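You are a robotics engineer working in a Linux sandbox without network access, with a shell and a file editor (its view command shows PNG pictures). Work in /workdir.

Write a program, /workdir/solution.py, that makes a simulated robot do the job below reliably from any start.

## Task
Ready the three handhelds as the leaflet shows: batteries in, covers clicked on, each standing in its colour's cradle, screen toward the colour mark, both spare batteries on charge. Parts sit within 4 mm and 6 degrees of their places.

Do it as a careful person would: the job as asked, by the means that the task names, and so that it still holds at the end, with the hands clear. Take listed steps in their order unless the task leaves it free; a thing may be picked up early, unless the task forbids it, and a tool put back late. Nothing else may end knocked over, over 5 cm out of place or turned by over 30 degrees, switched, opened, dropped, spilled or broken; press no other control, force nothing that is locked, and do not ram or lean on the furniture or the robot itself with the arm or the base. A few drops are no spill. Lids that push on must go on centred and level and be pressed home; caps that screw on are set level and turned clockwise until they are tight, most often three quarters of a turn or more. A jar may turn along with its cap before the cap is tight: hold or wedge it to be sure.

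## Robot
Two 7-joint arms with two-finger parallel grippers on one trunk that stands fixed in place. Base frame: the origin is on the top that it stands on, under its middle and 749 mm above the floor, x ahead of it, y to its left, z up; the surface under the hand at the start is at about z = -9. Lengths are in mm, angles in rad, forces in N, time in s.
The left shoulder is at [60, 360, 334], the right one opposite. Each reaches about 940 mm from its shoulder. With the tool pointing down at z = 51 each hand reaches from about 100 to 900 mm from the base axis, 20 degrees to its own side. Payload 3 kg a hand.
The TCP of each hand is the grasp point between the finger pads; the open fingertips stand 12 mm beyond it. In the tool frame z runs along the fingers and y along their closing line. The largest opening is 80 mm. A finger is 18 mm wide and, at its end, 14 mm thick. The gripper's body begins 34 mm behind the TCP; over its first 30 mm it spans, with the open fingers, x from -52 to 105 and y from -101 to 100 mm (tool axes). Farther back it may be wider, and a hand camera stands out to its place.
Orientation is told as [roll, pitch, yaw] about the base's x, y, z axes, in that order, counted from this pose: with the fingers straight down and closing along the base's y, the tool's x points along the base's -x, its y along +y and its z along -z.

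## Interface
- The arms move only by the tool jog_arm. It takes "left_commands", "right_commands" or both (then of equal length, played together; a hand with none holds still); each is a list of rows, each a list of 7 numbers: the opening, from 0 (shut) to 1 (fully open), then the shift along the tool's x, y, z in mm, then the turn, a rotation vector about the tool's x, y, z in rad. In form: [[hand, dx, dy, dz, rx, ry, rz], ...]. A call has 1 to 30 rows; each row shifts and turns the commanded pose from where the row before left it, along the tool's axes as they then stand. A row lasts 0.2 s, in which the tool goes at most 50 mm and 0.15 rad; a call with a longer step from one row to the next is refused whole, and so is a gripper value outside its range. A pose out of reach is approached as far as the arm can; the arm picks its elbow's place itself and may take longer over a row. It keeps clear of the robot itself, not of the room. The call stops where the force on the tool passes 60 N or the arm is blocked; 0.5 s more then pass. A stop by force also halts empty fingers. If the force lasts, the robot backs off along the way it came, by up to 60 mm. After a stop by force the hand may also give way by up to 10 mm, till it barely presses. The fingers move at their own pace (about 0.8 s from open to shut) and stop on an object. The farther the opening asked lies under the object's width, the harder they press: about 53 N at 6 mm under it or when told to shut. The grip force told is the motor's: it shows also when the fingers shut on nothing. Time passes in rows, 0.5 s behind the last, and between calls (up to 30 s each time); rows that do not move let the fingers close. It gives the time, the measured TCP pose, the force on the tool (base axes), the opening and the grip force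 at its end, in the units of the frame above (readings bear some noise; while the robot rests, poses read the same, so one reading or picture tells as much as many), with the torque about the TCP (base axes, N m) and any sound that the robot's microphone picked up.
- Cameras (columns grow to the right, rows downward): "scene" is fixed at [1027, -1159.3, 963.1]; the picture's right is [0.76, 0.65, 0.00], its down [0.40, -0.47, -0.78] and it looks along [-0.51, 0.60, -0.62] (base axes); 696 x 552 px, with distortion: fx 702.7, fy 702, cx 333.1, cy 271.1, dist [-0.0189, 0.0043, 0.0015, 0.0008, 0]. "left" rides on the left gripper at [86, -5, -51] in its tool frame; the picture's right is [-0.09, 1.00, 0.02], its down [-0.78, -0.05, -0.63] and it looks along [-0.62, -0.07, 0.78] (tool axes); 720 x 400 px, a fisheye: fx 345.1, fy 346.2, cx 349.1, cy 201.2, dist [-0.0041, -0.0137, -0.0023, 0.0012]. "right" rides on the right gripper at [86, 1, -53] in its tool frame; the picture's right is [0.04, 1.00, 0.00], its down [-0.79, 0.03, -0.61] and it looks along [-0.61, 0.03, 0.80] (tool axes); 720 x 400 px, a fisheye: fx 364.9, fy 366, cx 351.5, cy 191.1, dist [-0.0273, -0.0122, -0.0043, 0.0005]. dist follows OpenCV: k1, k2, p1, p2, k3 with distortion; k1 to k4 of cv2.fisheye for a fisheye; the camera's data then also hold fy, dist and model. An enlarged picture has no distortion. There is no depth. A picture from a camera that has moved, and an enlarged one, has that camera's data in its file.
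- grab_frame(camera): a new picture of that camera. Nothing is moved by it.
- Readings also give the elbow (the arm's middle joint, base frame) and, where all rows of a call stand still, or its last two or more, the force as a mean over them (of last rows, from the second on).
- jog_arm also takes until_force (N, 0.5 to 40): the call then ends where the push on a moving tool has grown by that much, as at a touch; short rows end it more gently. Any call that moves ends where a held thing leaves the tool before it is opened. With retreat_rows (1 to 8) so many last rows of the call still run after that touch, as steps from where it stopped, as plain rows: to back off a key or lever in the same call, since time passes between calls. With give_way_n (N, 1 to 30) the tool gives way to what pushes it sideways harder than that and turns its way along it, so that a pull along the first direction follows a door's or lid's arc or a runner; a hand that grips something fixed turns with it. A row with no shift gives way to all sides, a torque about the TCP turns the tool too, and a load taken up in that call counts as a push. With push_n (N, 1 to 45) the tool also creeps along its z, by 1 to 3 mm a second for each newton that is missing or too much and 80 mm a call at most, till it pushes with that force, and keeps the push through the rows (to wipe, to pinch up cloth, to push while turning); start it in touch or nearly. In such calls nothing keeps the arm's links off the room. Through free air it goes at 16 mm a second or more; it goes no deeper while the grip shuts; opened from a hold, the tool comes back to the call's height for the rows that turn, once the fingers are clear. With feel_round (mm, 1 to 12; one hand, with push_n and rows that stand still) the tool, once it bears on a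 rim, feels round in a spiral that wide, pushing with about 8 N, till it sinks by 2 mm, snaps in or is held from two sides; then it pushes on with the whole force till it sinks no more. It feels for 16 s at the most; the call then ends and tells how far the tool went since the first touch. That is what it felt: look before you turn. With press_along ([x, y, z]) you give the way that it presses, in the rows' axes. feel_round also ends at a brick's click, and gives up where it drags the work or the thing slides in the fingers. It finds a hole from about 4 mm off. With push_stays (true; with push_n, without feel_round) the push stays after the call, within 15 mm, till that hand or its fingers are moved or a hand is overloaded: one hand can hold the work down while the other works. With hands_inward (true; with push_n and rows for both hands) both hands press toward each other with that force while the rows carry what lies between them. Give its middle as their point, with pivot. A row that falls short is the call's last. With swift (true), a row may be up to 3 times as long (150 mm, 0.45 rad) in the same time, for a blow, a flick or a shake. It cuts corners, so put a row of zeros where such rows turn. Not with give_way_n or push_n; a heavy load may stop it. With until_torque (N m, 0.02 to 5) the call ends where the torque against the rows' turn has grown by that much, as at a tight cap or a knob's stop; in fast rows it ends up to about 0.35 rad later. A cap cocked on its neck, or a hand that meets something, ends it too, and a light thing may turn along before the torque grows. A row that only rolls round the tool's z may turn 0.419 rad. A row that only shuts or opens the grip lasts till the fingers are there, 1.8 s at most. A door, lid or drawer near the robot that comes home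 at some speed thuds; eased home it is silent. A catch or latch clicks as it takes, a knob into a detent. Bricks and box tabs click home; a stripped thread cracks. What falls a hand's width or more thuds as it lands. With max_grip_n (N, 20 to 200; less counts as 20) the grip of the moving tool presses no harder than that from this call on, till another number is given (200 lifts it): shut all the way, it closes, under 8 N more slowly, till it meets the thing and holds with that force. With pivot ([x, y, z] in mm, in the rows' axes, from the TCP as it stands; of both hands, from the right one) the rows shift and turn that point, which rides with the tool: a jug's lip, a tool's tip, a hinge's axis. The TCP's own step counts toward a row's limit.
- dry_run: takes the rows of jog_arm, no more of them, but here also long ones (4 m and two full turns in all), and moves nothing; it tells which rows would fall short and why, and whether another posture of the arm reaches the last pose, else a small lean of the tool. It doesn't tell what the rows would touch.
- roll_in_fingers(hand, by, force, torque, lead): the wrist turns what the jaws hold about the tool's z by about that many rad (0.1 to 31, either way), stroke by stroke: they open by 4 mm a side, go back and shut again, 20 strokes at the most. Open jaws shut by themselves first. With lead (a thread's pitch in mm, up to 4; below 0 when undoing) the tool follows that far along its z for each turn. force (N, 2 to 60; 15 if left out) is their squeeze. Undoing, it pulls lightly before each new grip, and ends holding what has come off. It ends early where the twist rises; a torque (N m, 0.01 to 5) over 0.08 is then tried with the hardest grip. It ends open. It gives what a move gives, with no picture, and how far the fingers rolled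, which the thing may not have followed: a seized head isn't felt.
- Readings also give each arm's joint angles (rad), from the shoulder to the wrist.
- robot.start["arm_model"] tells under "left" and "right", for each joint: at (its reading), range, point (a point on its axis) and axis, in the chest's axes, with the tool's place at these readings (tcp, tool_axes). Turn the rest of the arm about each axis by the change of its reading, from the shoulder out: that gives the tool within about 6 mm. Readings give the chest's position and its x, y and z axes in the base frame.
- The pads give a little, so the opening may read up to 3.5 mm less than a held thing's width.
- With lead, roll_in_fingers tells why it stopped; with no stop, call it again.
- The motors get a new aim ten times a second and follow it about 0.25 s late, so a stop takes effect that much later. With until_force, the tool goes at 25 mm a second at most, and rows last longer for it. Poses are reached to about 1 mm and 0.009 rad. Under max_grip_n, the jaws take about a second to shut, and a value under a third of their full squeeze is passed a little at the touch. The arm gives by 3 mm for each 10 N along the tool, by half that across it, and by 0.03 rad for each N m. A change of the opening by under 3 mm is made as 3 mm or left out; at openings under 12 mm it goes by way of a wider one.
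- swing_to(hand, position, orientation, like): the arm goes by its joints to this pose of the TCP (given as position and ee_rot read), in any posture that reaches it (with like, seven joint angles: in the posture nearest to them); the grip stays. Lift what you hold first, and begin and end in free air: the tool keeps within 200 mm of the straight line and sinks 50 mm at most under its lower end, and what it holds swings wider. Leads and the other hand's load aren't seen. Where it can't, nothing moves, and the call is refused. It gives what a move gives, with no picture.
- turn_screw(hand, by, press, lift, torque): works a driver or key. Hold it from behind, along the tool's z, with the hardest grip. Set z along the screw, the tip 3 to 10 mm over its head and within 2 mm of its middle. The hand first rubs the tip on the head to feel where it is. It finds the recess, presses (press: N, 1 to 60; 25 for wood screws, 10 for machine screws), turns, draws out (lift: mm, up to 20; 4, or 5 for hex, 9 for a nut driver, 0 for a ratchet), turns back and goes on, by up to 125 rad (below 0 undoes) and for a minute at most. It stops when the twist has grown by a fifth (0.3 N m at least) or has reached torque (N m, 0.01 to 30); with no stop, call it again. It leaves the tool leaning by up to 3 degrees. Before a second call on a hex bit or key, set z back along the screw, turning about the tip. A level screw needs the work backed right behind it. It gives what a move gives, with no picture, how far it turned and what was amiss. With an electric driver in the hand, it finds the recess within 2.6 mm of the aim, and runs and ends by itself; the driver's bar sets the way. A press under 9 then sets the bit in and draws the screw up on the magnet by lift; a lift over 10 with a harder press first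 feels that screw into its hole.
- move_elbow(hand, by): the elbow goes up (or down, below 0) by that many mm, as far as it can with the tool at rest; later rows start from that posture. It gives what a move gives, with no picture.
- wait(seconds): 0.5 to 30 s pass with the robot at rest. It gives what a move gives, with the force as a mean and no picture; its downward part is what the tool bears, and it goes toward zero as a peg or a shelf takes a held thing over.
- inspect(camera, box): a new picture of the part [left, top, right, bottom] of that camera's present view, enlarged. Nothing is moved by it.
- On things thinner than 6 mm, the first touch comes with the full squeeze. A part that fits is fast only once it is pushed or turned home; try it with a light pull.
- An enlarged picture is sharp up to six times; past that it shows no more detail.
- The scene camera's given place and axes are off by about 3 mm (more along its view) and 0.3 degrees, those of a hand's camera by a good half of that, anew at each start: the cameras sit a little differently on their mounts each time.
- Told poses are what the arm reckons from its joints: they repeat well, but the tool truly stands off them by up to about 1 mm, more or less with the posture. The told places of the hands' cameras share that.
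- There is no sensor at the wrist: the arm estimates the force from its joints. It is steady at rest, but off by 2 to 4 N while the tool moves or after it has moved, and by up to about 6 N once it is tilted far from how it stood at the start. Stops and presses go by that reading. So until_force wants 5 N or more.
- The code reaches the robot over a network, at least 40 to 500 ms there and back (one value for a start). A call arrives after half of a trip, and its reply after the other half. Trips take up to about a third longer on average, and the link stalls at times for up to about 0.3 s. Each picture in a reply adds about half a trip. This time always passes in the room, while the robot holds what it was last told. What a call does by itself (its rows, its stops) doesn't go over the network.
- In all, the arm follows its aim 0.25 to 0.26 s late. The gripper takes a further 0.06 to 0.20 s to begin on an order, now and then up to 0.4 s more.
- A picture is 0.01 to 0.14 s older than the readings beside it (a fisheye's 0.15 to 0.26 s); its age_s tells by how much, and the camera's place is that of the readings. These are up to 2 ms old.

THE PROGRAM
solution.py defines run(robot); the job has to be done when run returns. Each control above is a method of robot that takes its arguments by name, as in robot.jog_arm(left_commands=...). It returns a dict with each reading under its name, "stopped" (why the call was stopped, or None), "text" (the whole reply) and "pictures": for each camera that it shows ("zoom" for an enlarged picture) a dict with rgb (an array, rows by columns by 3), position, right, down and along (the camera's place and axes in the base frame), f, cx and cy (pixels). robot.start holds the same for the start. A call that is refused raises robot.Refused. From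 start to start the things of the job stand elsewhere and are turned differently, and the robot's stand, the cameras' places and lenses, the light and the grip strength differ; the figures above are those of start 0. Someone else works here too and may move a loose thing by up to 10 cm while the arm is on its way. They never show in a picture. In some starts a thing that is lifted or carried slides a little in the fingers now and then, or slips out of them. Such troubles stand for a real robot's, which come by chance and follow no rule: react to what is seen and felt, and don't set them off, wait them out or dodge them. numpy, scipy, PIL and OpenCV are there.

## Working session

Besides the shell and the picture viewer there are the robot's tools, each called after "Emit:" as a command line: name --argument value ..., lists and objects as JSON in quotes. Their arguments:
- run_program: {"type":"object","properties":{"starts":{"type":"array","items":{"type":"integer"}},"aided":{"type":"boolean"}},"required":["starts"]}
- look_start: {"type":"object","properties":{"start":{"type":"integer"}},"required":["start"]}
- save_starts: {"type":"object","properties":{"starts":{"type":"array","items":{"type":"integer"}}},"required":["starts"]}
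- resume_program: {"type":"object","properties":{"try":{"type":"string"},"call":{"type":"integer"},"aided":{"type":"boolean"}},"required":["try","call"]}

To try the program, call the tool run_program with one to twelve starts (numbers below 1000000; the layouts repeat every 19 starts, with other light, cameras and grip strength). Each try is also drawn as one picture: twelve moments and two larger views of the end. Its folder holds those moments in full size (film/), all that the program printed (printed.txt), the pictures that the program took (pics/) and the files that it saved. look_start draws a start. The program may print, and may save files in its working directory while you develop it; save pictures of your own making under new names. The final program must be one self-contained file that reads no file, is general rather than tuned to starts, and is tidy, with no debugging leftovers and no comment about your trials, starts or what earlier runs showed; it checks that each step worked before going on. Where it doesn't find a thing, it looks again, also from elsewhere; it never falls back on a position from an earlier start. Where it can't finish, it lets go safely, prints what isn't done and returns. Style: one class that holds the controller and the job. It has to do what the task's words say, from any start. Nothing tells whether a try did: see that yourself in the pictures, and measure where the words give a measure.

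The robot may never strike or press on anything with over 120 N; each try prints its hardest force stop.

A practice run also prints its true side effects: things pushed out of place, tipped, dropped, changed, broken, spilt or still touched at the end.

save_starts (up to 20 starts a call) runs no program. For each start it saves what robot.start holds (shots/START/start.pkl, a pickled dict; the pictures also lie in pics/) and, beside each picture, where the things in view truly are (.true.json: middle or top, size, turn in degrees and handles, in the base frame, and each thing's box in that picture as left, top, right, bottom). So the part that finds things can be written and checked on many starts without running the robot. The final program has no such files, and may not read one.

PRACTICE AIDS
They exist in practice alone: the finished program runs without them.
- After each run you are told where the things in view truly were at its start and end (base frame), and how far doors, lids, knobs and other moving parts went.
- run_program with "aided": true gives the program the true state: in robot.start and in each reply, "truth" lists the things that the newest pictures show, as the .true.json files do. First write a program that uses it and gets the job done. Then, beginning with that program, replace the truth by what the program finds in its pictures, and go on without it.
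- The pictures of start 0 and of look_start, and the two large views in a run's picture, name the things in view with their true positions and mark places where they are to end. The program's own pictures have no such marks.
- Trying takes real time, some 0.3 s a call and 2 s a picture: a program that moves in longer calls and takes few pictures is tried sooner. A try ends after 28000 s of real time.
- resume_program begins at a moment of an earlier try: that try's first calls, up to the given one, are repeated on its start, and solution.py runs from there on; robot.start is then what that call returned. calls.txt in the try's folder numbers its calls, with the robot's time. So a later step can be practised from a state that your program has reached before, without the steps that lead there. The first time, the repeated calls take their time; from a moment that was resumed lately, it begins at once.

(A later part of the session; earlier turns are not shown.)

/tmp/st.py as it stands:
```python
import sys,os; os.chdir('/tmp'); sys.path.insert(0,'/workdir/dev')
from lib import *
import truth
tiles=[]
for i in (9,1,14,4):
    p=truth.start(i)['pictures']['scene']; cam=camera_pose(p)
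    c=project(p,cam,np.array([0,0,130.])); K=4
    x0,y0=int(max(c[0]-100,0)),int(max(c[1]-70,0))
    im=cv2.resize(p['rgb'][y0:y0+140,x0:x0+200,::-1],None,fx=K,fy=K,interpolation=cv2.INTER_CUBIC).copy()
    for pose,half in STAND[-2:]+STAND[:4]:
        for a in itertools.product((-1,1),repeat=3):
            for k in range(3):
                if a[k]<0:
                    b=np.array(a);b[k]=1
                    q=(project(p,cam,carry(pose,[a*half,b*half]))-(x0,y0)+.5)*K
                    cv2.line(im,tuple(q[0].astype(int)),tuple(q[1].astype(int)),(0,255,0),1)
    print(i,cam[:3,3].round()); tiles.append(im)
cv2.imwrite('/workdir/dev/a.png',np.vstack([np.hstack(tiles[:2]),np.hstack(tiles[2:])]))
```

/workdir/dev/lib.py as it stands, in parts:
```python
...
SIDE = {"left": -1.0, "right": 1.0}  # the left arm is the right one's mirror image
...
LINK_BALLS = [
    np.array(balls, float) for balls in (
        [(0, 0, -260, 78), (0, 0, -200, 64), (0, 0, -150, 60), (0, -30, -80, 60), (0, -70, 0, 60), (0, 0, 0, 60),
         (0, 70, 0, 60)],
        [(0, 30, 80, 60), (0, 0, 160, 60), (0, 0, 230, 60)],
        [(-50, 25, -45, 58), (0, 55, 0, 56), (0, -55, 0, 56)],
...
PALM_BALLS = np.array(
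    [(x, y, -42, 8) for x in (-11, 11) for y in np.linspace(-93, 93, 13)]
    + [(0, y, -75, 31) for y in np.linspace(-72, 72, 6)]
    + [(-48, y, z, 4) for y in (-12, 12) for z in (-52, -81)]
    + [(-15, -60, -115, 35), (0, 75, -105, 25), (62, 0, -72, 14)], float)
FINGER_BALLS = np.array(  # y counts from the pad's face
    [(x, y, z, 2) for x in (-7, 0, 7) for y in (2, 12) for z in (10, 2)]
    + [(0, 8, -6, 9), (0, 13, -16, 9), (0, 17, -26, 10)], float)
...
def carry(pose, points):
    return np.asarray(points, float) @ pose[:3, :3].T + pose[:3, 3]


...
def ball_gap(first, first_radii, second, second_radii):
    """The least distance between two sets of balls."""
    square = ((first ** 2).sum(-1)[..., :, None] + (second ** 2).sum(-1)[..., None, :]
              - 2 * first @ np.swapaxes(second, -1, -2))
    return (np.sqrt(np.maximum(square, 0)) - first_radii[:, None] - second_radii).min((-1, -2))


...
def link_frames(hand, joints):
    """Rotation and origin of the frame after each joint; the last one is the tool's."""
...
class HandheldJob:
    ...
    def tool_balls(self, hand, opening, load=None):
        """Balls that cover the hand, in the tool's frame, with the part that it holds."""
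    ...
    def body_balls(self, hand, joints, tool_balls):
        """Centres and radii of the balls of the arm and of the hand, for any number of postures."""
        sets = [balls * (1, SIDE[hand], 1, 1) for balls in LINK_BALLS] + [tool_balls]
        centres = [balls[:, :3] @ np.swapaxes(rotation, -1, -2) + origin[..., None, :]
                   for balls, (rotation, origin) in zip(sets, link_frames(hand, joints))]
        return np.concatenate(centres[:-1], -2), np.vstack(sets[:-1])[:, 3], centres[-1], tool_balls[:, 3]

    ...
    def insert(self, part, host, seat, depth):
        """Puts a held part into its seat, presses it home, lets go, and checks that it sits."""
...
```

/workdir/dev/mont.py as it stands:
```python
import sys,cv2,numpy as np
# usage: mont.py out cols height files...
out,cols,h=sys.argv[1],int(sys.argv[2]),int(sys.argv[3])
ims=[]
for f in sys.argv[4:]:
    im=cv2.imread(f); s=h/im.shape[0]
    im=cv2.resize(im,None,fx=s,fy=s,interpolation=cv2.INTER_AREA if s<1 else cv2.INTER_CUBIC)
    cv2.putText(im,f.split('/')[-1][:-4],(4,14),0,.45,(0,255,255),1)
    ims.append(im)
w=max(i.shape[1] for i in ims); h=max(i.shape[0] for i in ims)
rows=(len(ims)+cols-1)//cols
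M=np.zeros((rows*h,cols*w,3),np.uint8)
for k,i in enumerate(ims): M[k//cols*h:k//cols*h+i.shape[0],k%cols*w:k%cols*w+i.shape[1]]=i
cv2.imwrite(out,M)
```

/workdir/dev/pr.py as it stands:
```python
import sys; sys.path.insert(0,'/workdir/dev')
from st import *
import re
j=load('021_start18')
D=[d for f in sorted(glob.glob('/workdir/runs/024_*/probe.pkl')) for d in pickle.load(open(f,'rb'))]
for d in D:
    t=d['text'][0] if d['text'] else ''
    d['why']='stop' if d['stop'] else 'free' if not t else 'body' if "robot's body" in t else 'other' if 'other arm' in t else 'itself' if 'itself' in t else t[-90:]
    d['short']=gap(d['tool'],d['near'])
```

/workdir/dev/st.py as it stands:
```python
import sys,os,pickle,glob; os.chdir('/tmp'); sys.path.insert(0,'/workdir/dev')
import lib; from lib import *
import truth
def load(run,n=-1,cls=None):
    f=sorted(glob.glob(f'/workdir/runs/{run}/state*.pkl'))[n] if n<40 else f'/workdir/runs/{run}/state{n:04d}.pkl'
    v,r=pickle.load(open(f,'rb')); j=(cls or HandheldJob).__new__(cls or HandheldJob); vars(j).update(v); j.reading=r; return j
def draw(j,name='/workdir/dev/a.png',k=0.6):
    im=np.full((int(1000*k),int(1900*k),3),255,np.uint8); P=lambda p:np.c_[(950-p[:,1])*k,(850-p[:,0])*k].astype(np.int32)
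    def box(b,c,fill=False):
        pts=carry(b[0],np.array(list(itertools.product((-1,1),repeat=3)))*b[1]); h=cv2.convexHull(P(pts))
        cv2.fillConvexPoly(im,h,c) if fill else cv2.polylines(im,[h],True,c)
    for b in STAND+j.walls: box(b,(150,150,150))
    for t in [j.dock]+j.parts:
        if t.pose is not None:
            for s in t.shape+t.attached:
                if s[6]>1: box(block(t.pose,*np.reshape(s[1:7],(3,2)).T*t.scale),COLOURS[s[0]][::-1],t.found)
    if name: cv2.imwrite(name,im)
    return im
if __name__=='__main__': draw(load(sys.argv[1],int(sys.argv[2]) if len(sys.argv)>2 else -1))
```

```bash
cd /workdir && cat > /tmp/t.py <<'E'
import sys; sys.path.insert(0,'/workdir/dev')
from pr import *
from scipy.optimize import least_squares
S=[d for d in D if d['why'] in('body',)]
names='b0x b0z b0r b1z b1r b9x b9z b9r fing rail raily palm palmy palmz boxx boxy boxz0 boxz1 camx camy camz camr shy shr L18 L19 L19y L21 L21z'.split()
x0=np.array([0,74,78,134,64,0,20,70,0,8,93,31,72,-75,-48,12,-52,-81,93,0,-62,21,70,60,38,58,72,50,-35.]); T=25
def model(p):
    v=dict(zip(names,p)); f=FINGER_BALLS+(0,25,0,v['fing'])
    tool=np.vstack([f,f*(1,-1,1,1),[(x,y,-42,v['rail']) for x in(-11,11) for y in np.linspace(-v['raily'],v['raily'],13)],[(0,y,v['palmz'],v['palm']) for y in np.linspace(-v['palmy'],v['palmy'],6)],[(v['boxx'],y,z,4) for y in(-v['boxy'],v['boxy']) for z in(v['boxz0'],v['boxz1'])],PALM_BALLS[-3:],[(v['camx'],v['camy'],v['camz'],v['camr'])]])
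    L=[b.copy() for b in LINK_BALLS]; L[0][4]=(0,-v['shy'],0,v['shr']); L[0][6]=(0,v['shy'],0,v['shr']); L[4][2,3]=v['L18']; L[4][3]=(0,v['L19y'],0,v['L19']); L[5][0]=(-88,0,v['L21z'],v['L21'])
    base=np.array([(60+v['b0x'],-360,v['b0z'],v['b0r']),(60,-360,v['b1z'],v['b1r']),(60+v['b9x'],-360,v['b9z'],v['b9r'])])
    return tool,L,base
for d in D: d['F']=link_frames(d['hand'],d['q']); d['C']=link_frames('right',d['q'] if d['hand']=='right' else d['o'])
def gaps(p,S=S,who=False):
    tool,L,base=model(p); out=[]
    for d in S:
        s=SIDE[d['hand']]
        A=np.vstack([np.c_[(b[:,:3]*(1,s,1))@R.T+o,b[:,3]] for b,(R,o) in zip(L[4:]+[tool],d['F'][4:])])
        B=np.vstack([base]+[np.c_[b[:,:3]@R.T+o,b[:,3]] for b,(R,o) in zip([L[0][2:]],d['C'])])
        G=np.linalg.norm(A[:,None,:3]-B[:,:3],axis=2)-A[:,3:]-B[:,3]
        out.append((round(G.min()),*map(int,np.unravel_index(G.argmin(),G.shape))) if who else G.min())
    return out
r=least_squares(lambda p:np.r_[(np.array(gaps(p))-T)/1.5,(p-x0)/7],x0,loss='soft_l1',diff_step=None)
print({n:round(v,1) for n,v in zip(names,r.x.tolist())}); g=np.array(gaps(r.x)); print(np.percentile(g,[0,5,25,50,75,95,100]).round(1))
print([(d['hand'][0],*w) for d,w in zip(S,gaps(r.x,S,True)) if abs(w[0]-T)>3.5])
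O=[d for d in D if d['why']!='body']; print([(d['why'][0],*w) for d,w in zip(O,gaps(r.x,O,True))])
E
python3 /tmp/t.py
```

```text
{'b0x': -1.2, 'b0z': 86.5, 'b0r': 70.4, 'b1z': 140.9, 'b1r': 69.2, 'b9x': -2.6, 'b9z': 20.0, 'b9r': 61.6, 'fing': 10.3, 'rail': 18.5, 'raily': 92.8, 'palm': 29.3, 'palmy': 71.7, 'palmz': -75.1, 'boxx': -58.2, 'boxy': 17.3, 'boxz0': -44.6, 'boxz1': -75.6, 'camx': 95.4, 'camy': -1.5, 'camz': -67.0, 'camr': 26.1, 'shy': 75.2, 'shr': 48.9, 'L18': 32.0, 'L19': 54.7, 'L19y': 70.2, 'L21': 51.9, 'L21z': -33.1}
[19.7 22.3 24.1 25.  25.9 27.6 35. ]
[('r', 20, 77, 0), ('l', 35, 5, 7), ('r', 30, 77, 0), ('r', 31, 51, 0), ('r', 21, 50, 0), ('r', 20, 74, 1), ('r', 29, 77, 1), ('r', 29, 77, 0)]
[('n', 23, 51, 0), ('n', 26, 77, 1), ('o', 20, 3, 7), ('o', 11, 3, 3), ('o', 10, 3, 3), ('o', 16, 5, 7), ('o', 29, 5, 7), ('o', 16, 5, 7), ('f', 24, 33, 2), ('f', 25, 33, 2), ('o', 25, 5, 7), ('o', 12, 5, 7), ('o', 18, 3, 7), ('o', 19, 3, 7), ('o', 13, 5, 7), ('o', 11, 5, 7)]
```

```bash
cd /workdir && cat > /tmp/t.py <<'E'
import sys; sys.path.insert(0,'/workdir/dev')
from pr import *
from scipy.optimize import least_squares
S=[d for d in D if d['why'] in('body',)]
for d in D:
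    tb=j.tool_balls(d['hand'],50); d['t']=carry(d['tool'],tb[:,:3]); d['r']=tb[:,3]
    a,ar,_,_=j.body_balls(d['hand'],d['q'],tb); c=j.body_balls('right',d['q'] if d['hand']=='right' else d['o'],tb)[0]
    d['L']=ball_gap(a[17:],ar[17:],c[:7],ar[:7])
S=[d for d in S if d['L']>35]
def gaps(p,S=S):
    base=np.array([(60,-360,p[0]),(60,-360,p[2]),(60,-360,20)])
    return np.array([ball_gap(d['t'],np.minimum(d['r']+p[5],np.maximum(d['r'],p[6])),base,p[[1,3,4]]) for d in S])
x0=np.array([86.5,70.4,141,69,62,10.5,29.])
r=least_squares(lambda p:np.r_[(gaps(p)-25)/1.5,(p-x0)/7],x0,loss='soft_l1'); print(len(S),r.x.round(1),np.percentile(gaps(r.x),[0,5,25,50,75,90,95,100]).round(1))
print(sorted((round(d['L']),d['hand'][0],d['why'][0],round(g)) for d,g in zip(D,gaps(r.x,D)) if g>31))
E
python3 /tmp/t.py
```

```text
156 [ 91.7  69.8 141.   67.7  58.9  11.8  28.1] [15.6 21.2 23.8 25.  26.1 27.  27.9 30.2]
[(22, 'l', 'o', 42), (27, 'l', 'b', 47)]
```

```bash
cd /workdir && grep -A8 "^slide" runs/021_start{1,13,14,2,19,10}/log.txt | cut -c10-150 | head -40; grep -B7 -A3 "JAM" runs/021_start10/log.txt | cut -c1-130;  grep -B4 "SETBACK the fingers missed" runs/021_start{13,17,19}/log.txt | cut -c10-150
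```

```text
start1/log.txt:slide cover right [133. 219.  -0.] by [  65. -113.    0.] t=383.2
start1/log.txt-  see cover d [-0.22  0.44  0.27] r [ 0.  0. -0.] sup 1.00 cov 0.95 [30]
start1/log.txt-    lower [ 0.89  0.13 -0.02] [ 2. -1. -1.]
start1/log.txt-    pressing [-2.7 -0.7  5.3] [0.9 1.3 0.5]
start1/log.txt-    slid [-1.8 -2.4 -2.5] [  65.3 -112.5   -2.9]
start1/log.txt-search scene [198. 107.  -8.]
start1/log.txt-  spot cover [126. 218.  -0.] sup 1.00 cov 0.69
start1/log.txt-  spot cover [106. 226.  -0.] sup 0.46 cov 0.62
start1/log.txt-  spot cover [148. -71.  -0.] sup 0.47 cov 0.22

start1/log.txt:slide cover right [127. 217.  -0.] by [  65. -113.    0.] t=421.3
start1/log.txt-  see cover d [-0.23  0.07  0.36] r [0. 0. 1.] sup 1.00 cov 0.95 [31]
start1/log.txt-    lower [ 0.7   0.18 -0.21] [-2. -2.  5.]
start1/log.txt-    pressing [-1.8 -1.7  3.5] [1.3 1.1 0.3]
start1/log.txt-    slid [-2.8 -1.3 -3.1] [  65.4 -113.1   -3. ]
start1/log.txt-search scene [192. 104.  -8.]
start1/log.txt-  spot cover [148. -71.  -0.] sup 0.49 cov 0.22
start1/log.txt-search right [192. 104.  -8.]
start1/log.txt-  spot cover [127. 214.  -0.] sup 0.84 cov 1.00

start1/log.txt:slide cover right [127. 214.  -0.] by [  65. -113.    0.] t=450.3
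start1/log.txt-  see cover d [ 0.44 -0.49  0.26] r [0. 0. 0.] sup 1.00 cov 0.96 [32]
start1/log.txt-    lower [ 0.37 -0.02 -0.01] [ 0. -2.  2.]
start1/log.txt-    pressing [-2.6 -1.8  4.6] [1.2 1.2 0.5]
start1/log.txt-    slid [-2.2 -1.7 -3.4] [  65.1 -112.4   -2.7]
start1/log.txt-search scene [192. 102.  -8.]
start1/log.txt-  spot cover [114. 215.  -0.] sup 0.46 cov 0.74
start1/log.txt-  spot cover [148. -71.  -0.] sup 0.49 cov 0.22
start1/log.txt-search right [192. 102.  -8.]

start1/log.txt:slide cover right [119. 212.  -0.] by [  65. -113.    0.] t=479.9
start1/log.txt-  see cover d [-0.24  0.59  0.39] r [0. 0. 1.] sup 1.00 cov 0.96 [33]
start1/log.txt-    lower [0.8  0.37 0.15] [ 1.  3. -1.]
start1/log.txt-    pressing [-3.6 -0.3  3. ] [0.5 0.7 0.3]
start1/log.txt-    slid [-3.6 -1.2 -3.1] [  65.2 -112.8   -2.4]
start1/log.txt-  spot cover [123. 195.  -0.] sup 0.99 cov 1.00
start1/log.txt-choose cost inf None
start1/log.txt:slide cover right [123. 195.  -0.] by [ 92. -92.   0.] t=505.2
start1/log.txt-  see cover d [0.53 0.37 0.26] r [ 0.  0. -1.] sup 1.00 cov 0.98 [34]
start1/log.txt-    lower [ 0.74 -0.04 -0.32] [2. 0. 3.]
   refused left [[0.35, 0.38, 0.68, 2.48, -0.58, 0.43, -2.66], [0.94, 0.69, 0.42, 1.81, -0.4, 0.72, -1.39]]
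   refused left [[0.64, 0.53, 0.55, 2.15, -0.49, 0.58, -2.03], [0.94, 0.69, 0.42, 1.81, -0.4, 0.72, -1.39]]
   refused left [[0.79, 0.61, 0.49, 1.98, -0.45, 0.65, -1.71], [0.94, 0.69, 0.42, 1.81, -0.4, 0.72, -1.39]]
  see battery d [-0.29  0.3   0.32] r [-1.  3. -1.] sup 0.96 cov 0.63 [16]
  see blue handheld d [ 0.51 -1.99  1.23] r [0. 0. 2.] sup 0.97 cov 0.56 [17]
    lower [0.49 0.18 0.35] [-2.  2. -4.]
    in [ 0.39 -0.02  9.75] [ 1.3 -0.1 -0.2]
JAM
  see battery d [-0.15  0.18 -4.29] r [ -0. -33.   1.] sup 0.99 cov 0.62 [18]
  see blue handheld d [-4.11 -6.79  0.19] r [  0.   0. -48.] sup 0.99 cov 0.54 [19]
SETBACK the battery can't go in as it is held
start13/log.txt-pick battery right t=682.1
start13/log.txt-  see battery d [-0.31  0.59  0.62] r [ 0.  0. -3.] sup 1.00 cov 1.00 [59]
start13/log.txt-    lower [0.02 0.49 0.3 ] [1. 2. 0.]
start13/log.txt-    grip 0.0 of 38.7 [-0.06 -0.08 -0.38] [0.2 1.7 3.7]
start13/log.txt:SETBACK the fingers missed the battery

start17/log.txt-pick cover right t=346.8
start17/log.txt-  see cover d [-2.27 -1.11 -0.54] r [ 0.  0. -0.] sup 1.00 cov 1.00 [23]
start17/log.txt-    lower [ 0.48 -0.83  0.28] [ 3.  1. -0.]
start17/log.txt-    grip 0.0 of 50.4 [ 0.2   1.02 -0.28] [-0.3 -0.8  0.8]
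start17/log.txt:SETBACK the fingers missed the cover

start19/log.txt-pick battery right t=254.0
start19/log.txt-  see battery d [ 0.69 -0.4   0.52] r [ 0.  0. -2.] sup 1.00 cov 1.00 [19]
start19/log.txt-    lower [ 0.12 -0.23 -0.02] [-1. -2.  2.]
start19/log.txt-    grip 0.0 of 36.5 [0.43 0.05 0.21] [-0.2 -1.5  2.7]
start19/log.txt:SETBACK the fingers missed the battery
```

```bash
cd /workdir && for r in 13 18 2; do grep -v -E "^  spot|refused" runs/021_start$r/log.txt | grep -B5 -A5 "left the tool" | grep -E "pick|insert|relocate|left the tool|search|choose" | cut -c1-110; echo; done; grep -n -A200 "has been moved" runs/021_start12/log.txt | grep -E "spot|choose" | head -12;  grep -B5 "has been moved" runs/021_start12/log.txt
```

```text
pick cover left t=381.6
insert cover t=394.8
    t=396.4 swing_to ['stopped (left hand): the held thing left the tool; the commanded pose is now the measur
search scene [431. 395.  -2.]
choose cost 2.53 ("the yellow handheld's cover", 'left', array([416., 417.,   5.]))
pick cover left t=397.4
pick battery left t=651.3
    t=678.9 jog_arm ['stopped in row 3 (left hand): the held thing left the tool; the commanded pose is now th
search scene [244. -26.  -2.]
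choose cost 2.80 ('a spare battery', 'right', array([244., -26.,   4.]))
pick battery right t=682.1

relocate battery right [97. 46.] -> [226.  -8.] cost 5.43
pick battery right t=766.7
    t=805.6 swing_to ['heard: thud', 'stopped (right hand): the held thing left the tool; the commanded pose i
search scene [117.  68.  -2.]
search right [117.  68.  -2.]
choose cost inf None

choose cost 1.41 ('the yellow handheld in its cradle', 'right', array([ 251., -196.,   11.]))
pick yellow handheld right t=588.2
    t=610.5 jog_arm ['stopped in row 7 (right hand): the held thing left the tool; the commanded pose is now t
search scene [ 250. -195.   -3.]
search right [ 250. -195.   -3.]
choose cost 1.41 ('the yellow handheld in its cradle', 'right', array([ 249., -199.,   11.]))
pick yellow handheld right t=616.5

106-  spot red handheld [194. 288.  10.] sup 0.93 cov 0.83
107-  spot red handheld [194. 289.  10.] sup 0.89 cov 0.81
108-choose cost inf None
115-choose cost 2.16 ("the red handheld's battery", 'right', array([321., 315.,   2.]))
128-choose cost 1.53 ("the yellow handheld's cover", 'left', array([ 329., -289.,    3.]))
142-choose cost 1.91 ("the red handheld's cover", 'right', array([ 544., -291.,    3.]))
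156-choose cost inf None
163-choose cost 2.83 ("the blue handheld's cover", 'right', array([337., 369.,   3.]))
177-choose cost 1.42 ('the red handheld in its cradle', 'left', array([264., 169.,  10.]))
190-choose cost inf None
197-choose cost 1.59 ('the yellow handheld in its cradle', 'left', array([ 271., -143.,   10.]))
210-choose cost inf None
choose cost inf None
relocate red handheld right [216. 232.] -> [270. 179.] cost 4.29
pick red handheld right t=202.2
  see red handheld d [ 0.01 -1.52  0.02] r [0. 0. 8.] sup 0.00 cov 1.00 [11]
  see red handheld d [-0.81 -6.65  0.06] r [   0.    0. -120.] sup 0.04 cov 1.00 [12]
SETBACK the red handheld or a part near it has been moved
```

```bash
cd /workdir && sed -n 72,107p runs/021_start12/log.txt | tr -s ' ' | tr '\n' ';' | cut -c1-900; echo; awk '$2+0>205 && $2+0<225' runs/021_start12/calls.txt | tr '\n' ';'; python3 - <<'E'
import glob,os
fs=[f for f in sorted(glob.glob('/workdir/runs/021_start12/pics/*.png'))]
calls={int(l.split()[0]):float(l.split()[1]) for l in open('/workdir/runs/021_start12/calls.txt') if l[0].isdigit()}
fs=[f for f in fs if 207<calls.get(int(os.path.basename(f)[:3]),0)<235][:8]
print(fs); os.system('python3 /workdir/dev/mont.py /workdir/dev/a.png 4 300 '+' '.join(fs))
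E
```

```text
choose cost 1.81 ("the yellow handheld's battery", 'left', array([ 453., -205., 2.]));pick battery left t=113.6; posture off [ 1.34 -0.01 -1.54 2.07 -0.04 1.56 -0.06] [ 0.77 -0. -0.97 2.08 -0.04 1.56 -0.07]; see battery d [ 1.49 -0.1 0.72] r [0. 0. 2.] sup 1.00 cov 1.00 [1]; lower [ 0.31 0.3 -0.37] [ 0. 0. -1.]; grip 35.1 of 36.0 [-0.02 -0.41 -0.38] [ 0.7 -0.1 0.9];insert battery t=133.7; see battery d [-0.2 -0.15 0.19] r [-0. 6. -1.] sup 0.92 cov 0.64 [2]; see yellow handheld d [-0.73 0.86 0.85] r [ 0. 0. -4.] sup 1.00 cov 0.47 [3]; lower [ 0.11 -0.49 0.05] [ 1. 3. -2.]; in [ 0.51 -0.29 6.56] [-0.6 0.6 1.5]; press [ 0.8 -1.6 -7.1] [-2.5 7.6 49.1] False; see yellow handheld d [-0.78 0.29 -0.25] r [ 0. 0. -3.] sup 0.96 cov 1.00 [4]; home [-0.46 -0.39 0.83] tilt 12 sup 0.99 cov 1.00 [5];choose cost 2.49 ("the blue handheld's battery", 'left', array([ 233., -227., 2.]));pick battery left t=

152 216.1 s swing_to;153 218.2 s swing_to;154 220.6 s swing_to;155 222.7 s swing_to;156 224.1 s jog_arm;157 224.2 s inspect;158 224.5 s grab_frame;159 224.7 s inspect;160 224.9 s grab_frame;['/workdir/runs/021_start12/pics/152_left.png', '/workdir/runs/021_start12/pics/161_zoom.png']
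```

View /workdir/dev/a.png

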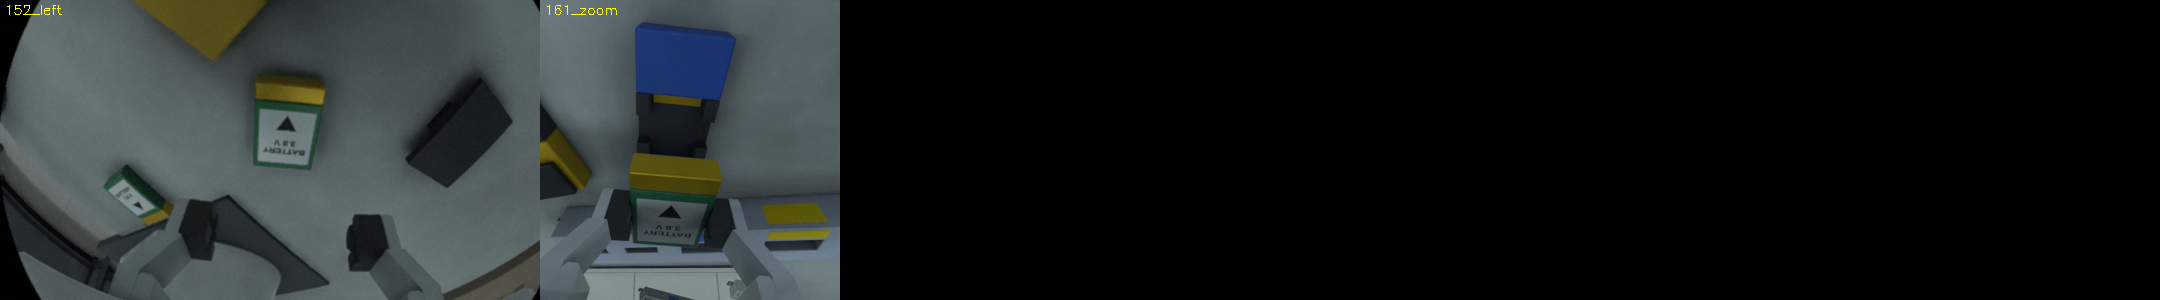

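```bash
cd /workdir && grep -A32 "has been moved" runs/021_start12/log.txt | tr -s ' ' | tr '\n' ';' | cut -c1-900; echo; ls runs/021_start12/pics/*.png | sed 's/.*\///' | awk -F_ '$1>170 && $1<230' | tr '\n' ' '; python3 dev/mont.py dev/a.png 6 240 $(ls runs/021_start12/pics/*zoom.png | awk -F'pics/' '$2+0>180' | head -6)
```

```text
SETBACK the red handheld or a part near it has been moved;search scene [208. 225. -4.]; spot red handheld [194. 288. 10.] sup 0.93 cov 0.83; spot red handheld [194. 289. 10.] sup 0.89 cov 0.81;choose cost inf None;relocate red handheld right [203. 296.] -> [270. 179.] cost 5.99;pick red handheld right t=224.1; see red handheld d [-1.02 -3.19 0.18] r [0. 0. 4.] sup 0.90 cov 0.81 [13]; lower [-0.04 -0.15 -0.21] [-0. 0. 1.]; grip 55.9 of 56.0 [ 0.29 -0.53 -0.09] [ 0.3 0.1 -0.1]; see red handheld d [-0.08 0.5 -0.06] r [-8. 0. 1.] sup 0.88 cov 0.57 [14];choose cost 2.16 ("the red handheld's battery", 'right', array([321., 315., 2.]));pick battery right t=265.9; see battery d [ 1.82 -2.38 0.83] r [ 0. 0. -0.] sup 1.00 cov 1.00 [15]; lower [ 0.01 -0.24 0.02] [1. 2. 0.]; grip 35.1 of 36.0 [-0.04 0.24 0.02] [-0.9 0. -0.7];insert battery t=280.3; see battery d [-0.74 0.2 -0.06] r [ 4. 2. -0.] sup 

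178_zoom.png 185_zoom.png 186_right.png 187_zoom.png 188_right.png 189_zoom.png 194_zoom.png 195_right.png 204_zoom.png 212_zoom.png 213_right.png 221_zoom.png 
```

View /workdir/dev/a.png

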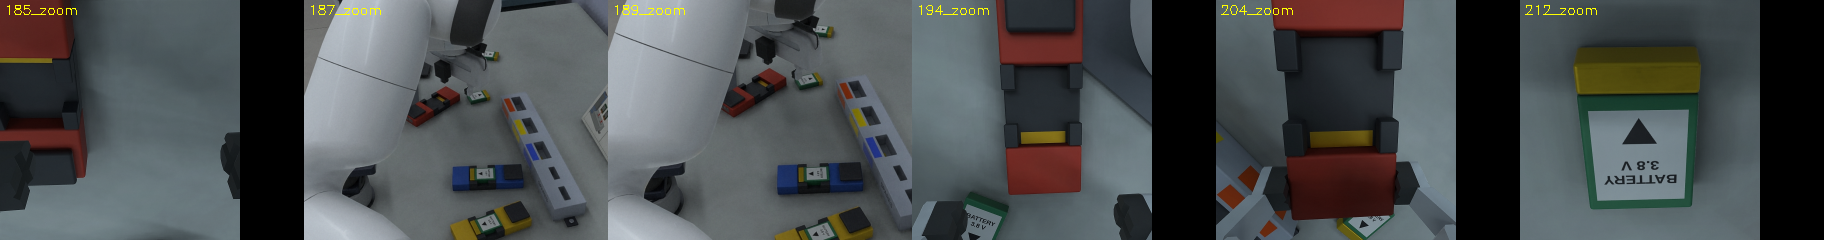

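```bash
cd /workdir && sed -n 7,71p runs/021_start12/log.txt | sed 's/search //; s/ spot//; s/ *-4\.\]/]/; s/\.//g' | tr -s ' ' | tr '\n' ';'
```

```text
scene [294 61]; red handheld [210 224 10] sup 100 cov 059; red handheld [210 224 10] sup 100 cov 059; red handheld [227 239 10] sup 052 cov 045; yellow handheld [ 296 -125 10] sup 089 cov 100; yellow handheld [ 296 -125 10] sup 089 cov 100; blue handheld [306 8 10] sup 098 cov 059; blue handheld [306 8 10] sup 098 cov 059; blue handheld [283 11 10] sup 054 cov 064; battery [ 233 -227 2] sup 098 cov 100; battery [ 453 -205 2] sup 089 cov 100; cover [300 9 3] sup 047 cov 061;left [294 61]; red handheld [208 225 10] sup 094 cov 100; blue handheld [305 8 10] sup 092 cov 100; blue handheld [283 10 10] sup 056 cov 100; blue handheld [306 12 10] sup 046 cov 100; battery [320 315 2] sup 092 cov 100; battery [ 84 -224 2] sup 073 cov 045;scene [ 338 -296]; cover [ 544 -291 3] sup 099 cov 100; cover [ 331 -290 3] sup 099 cov 100;right [ 338 -296]; battery [ 86 -221 2] sup 071 cov 062;scene [251 419]; battery [379 520 2] sup 081 cov 100; cover [173 458 3] sup 048 cov 100; cover [454 359 3] sup 045 cov 080;left [251 419]; cover [170 475 3] sup 069 cov 100;scene [ 167 -548];right [ 167 -548];scene [ 376 -523];right [ 376 -523];scene [ 584 -497];right [ 584 -497];scene [ 138 -310]; battery [ 87 -223 2] sup 100 cov 013;scene [ 347 -285];right [ 347 -285];scene [ 555 -259];right [ 555 -259];scene [109 -72]; battery [ 92 -224 2] sup 045 cov 023;right [109 -72]; battery [ 85 -221 2] sup 098 cov 100;scene [318 -47];right [318 -47];scene [526 -21];right [526 -21];scene [ 80 166];left [ 80 166];scene [289 192];left [289 192];scene [497 217];left [497 217];scene [ 51 404]; cover [172 462 3] sup 050 cov 100;scene [259 430];left [259 430];scene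 [468 455];left [468 455];scene [ 22 643]; cover [172 473 3] sup 073 cov 100; cover [-61 747 3] sup 060 cov 033;
```

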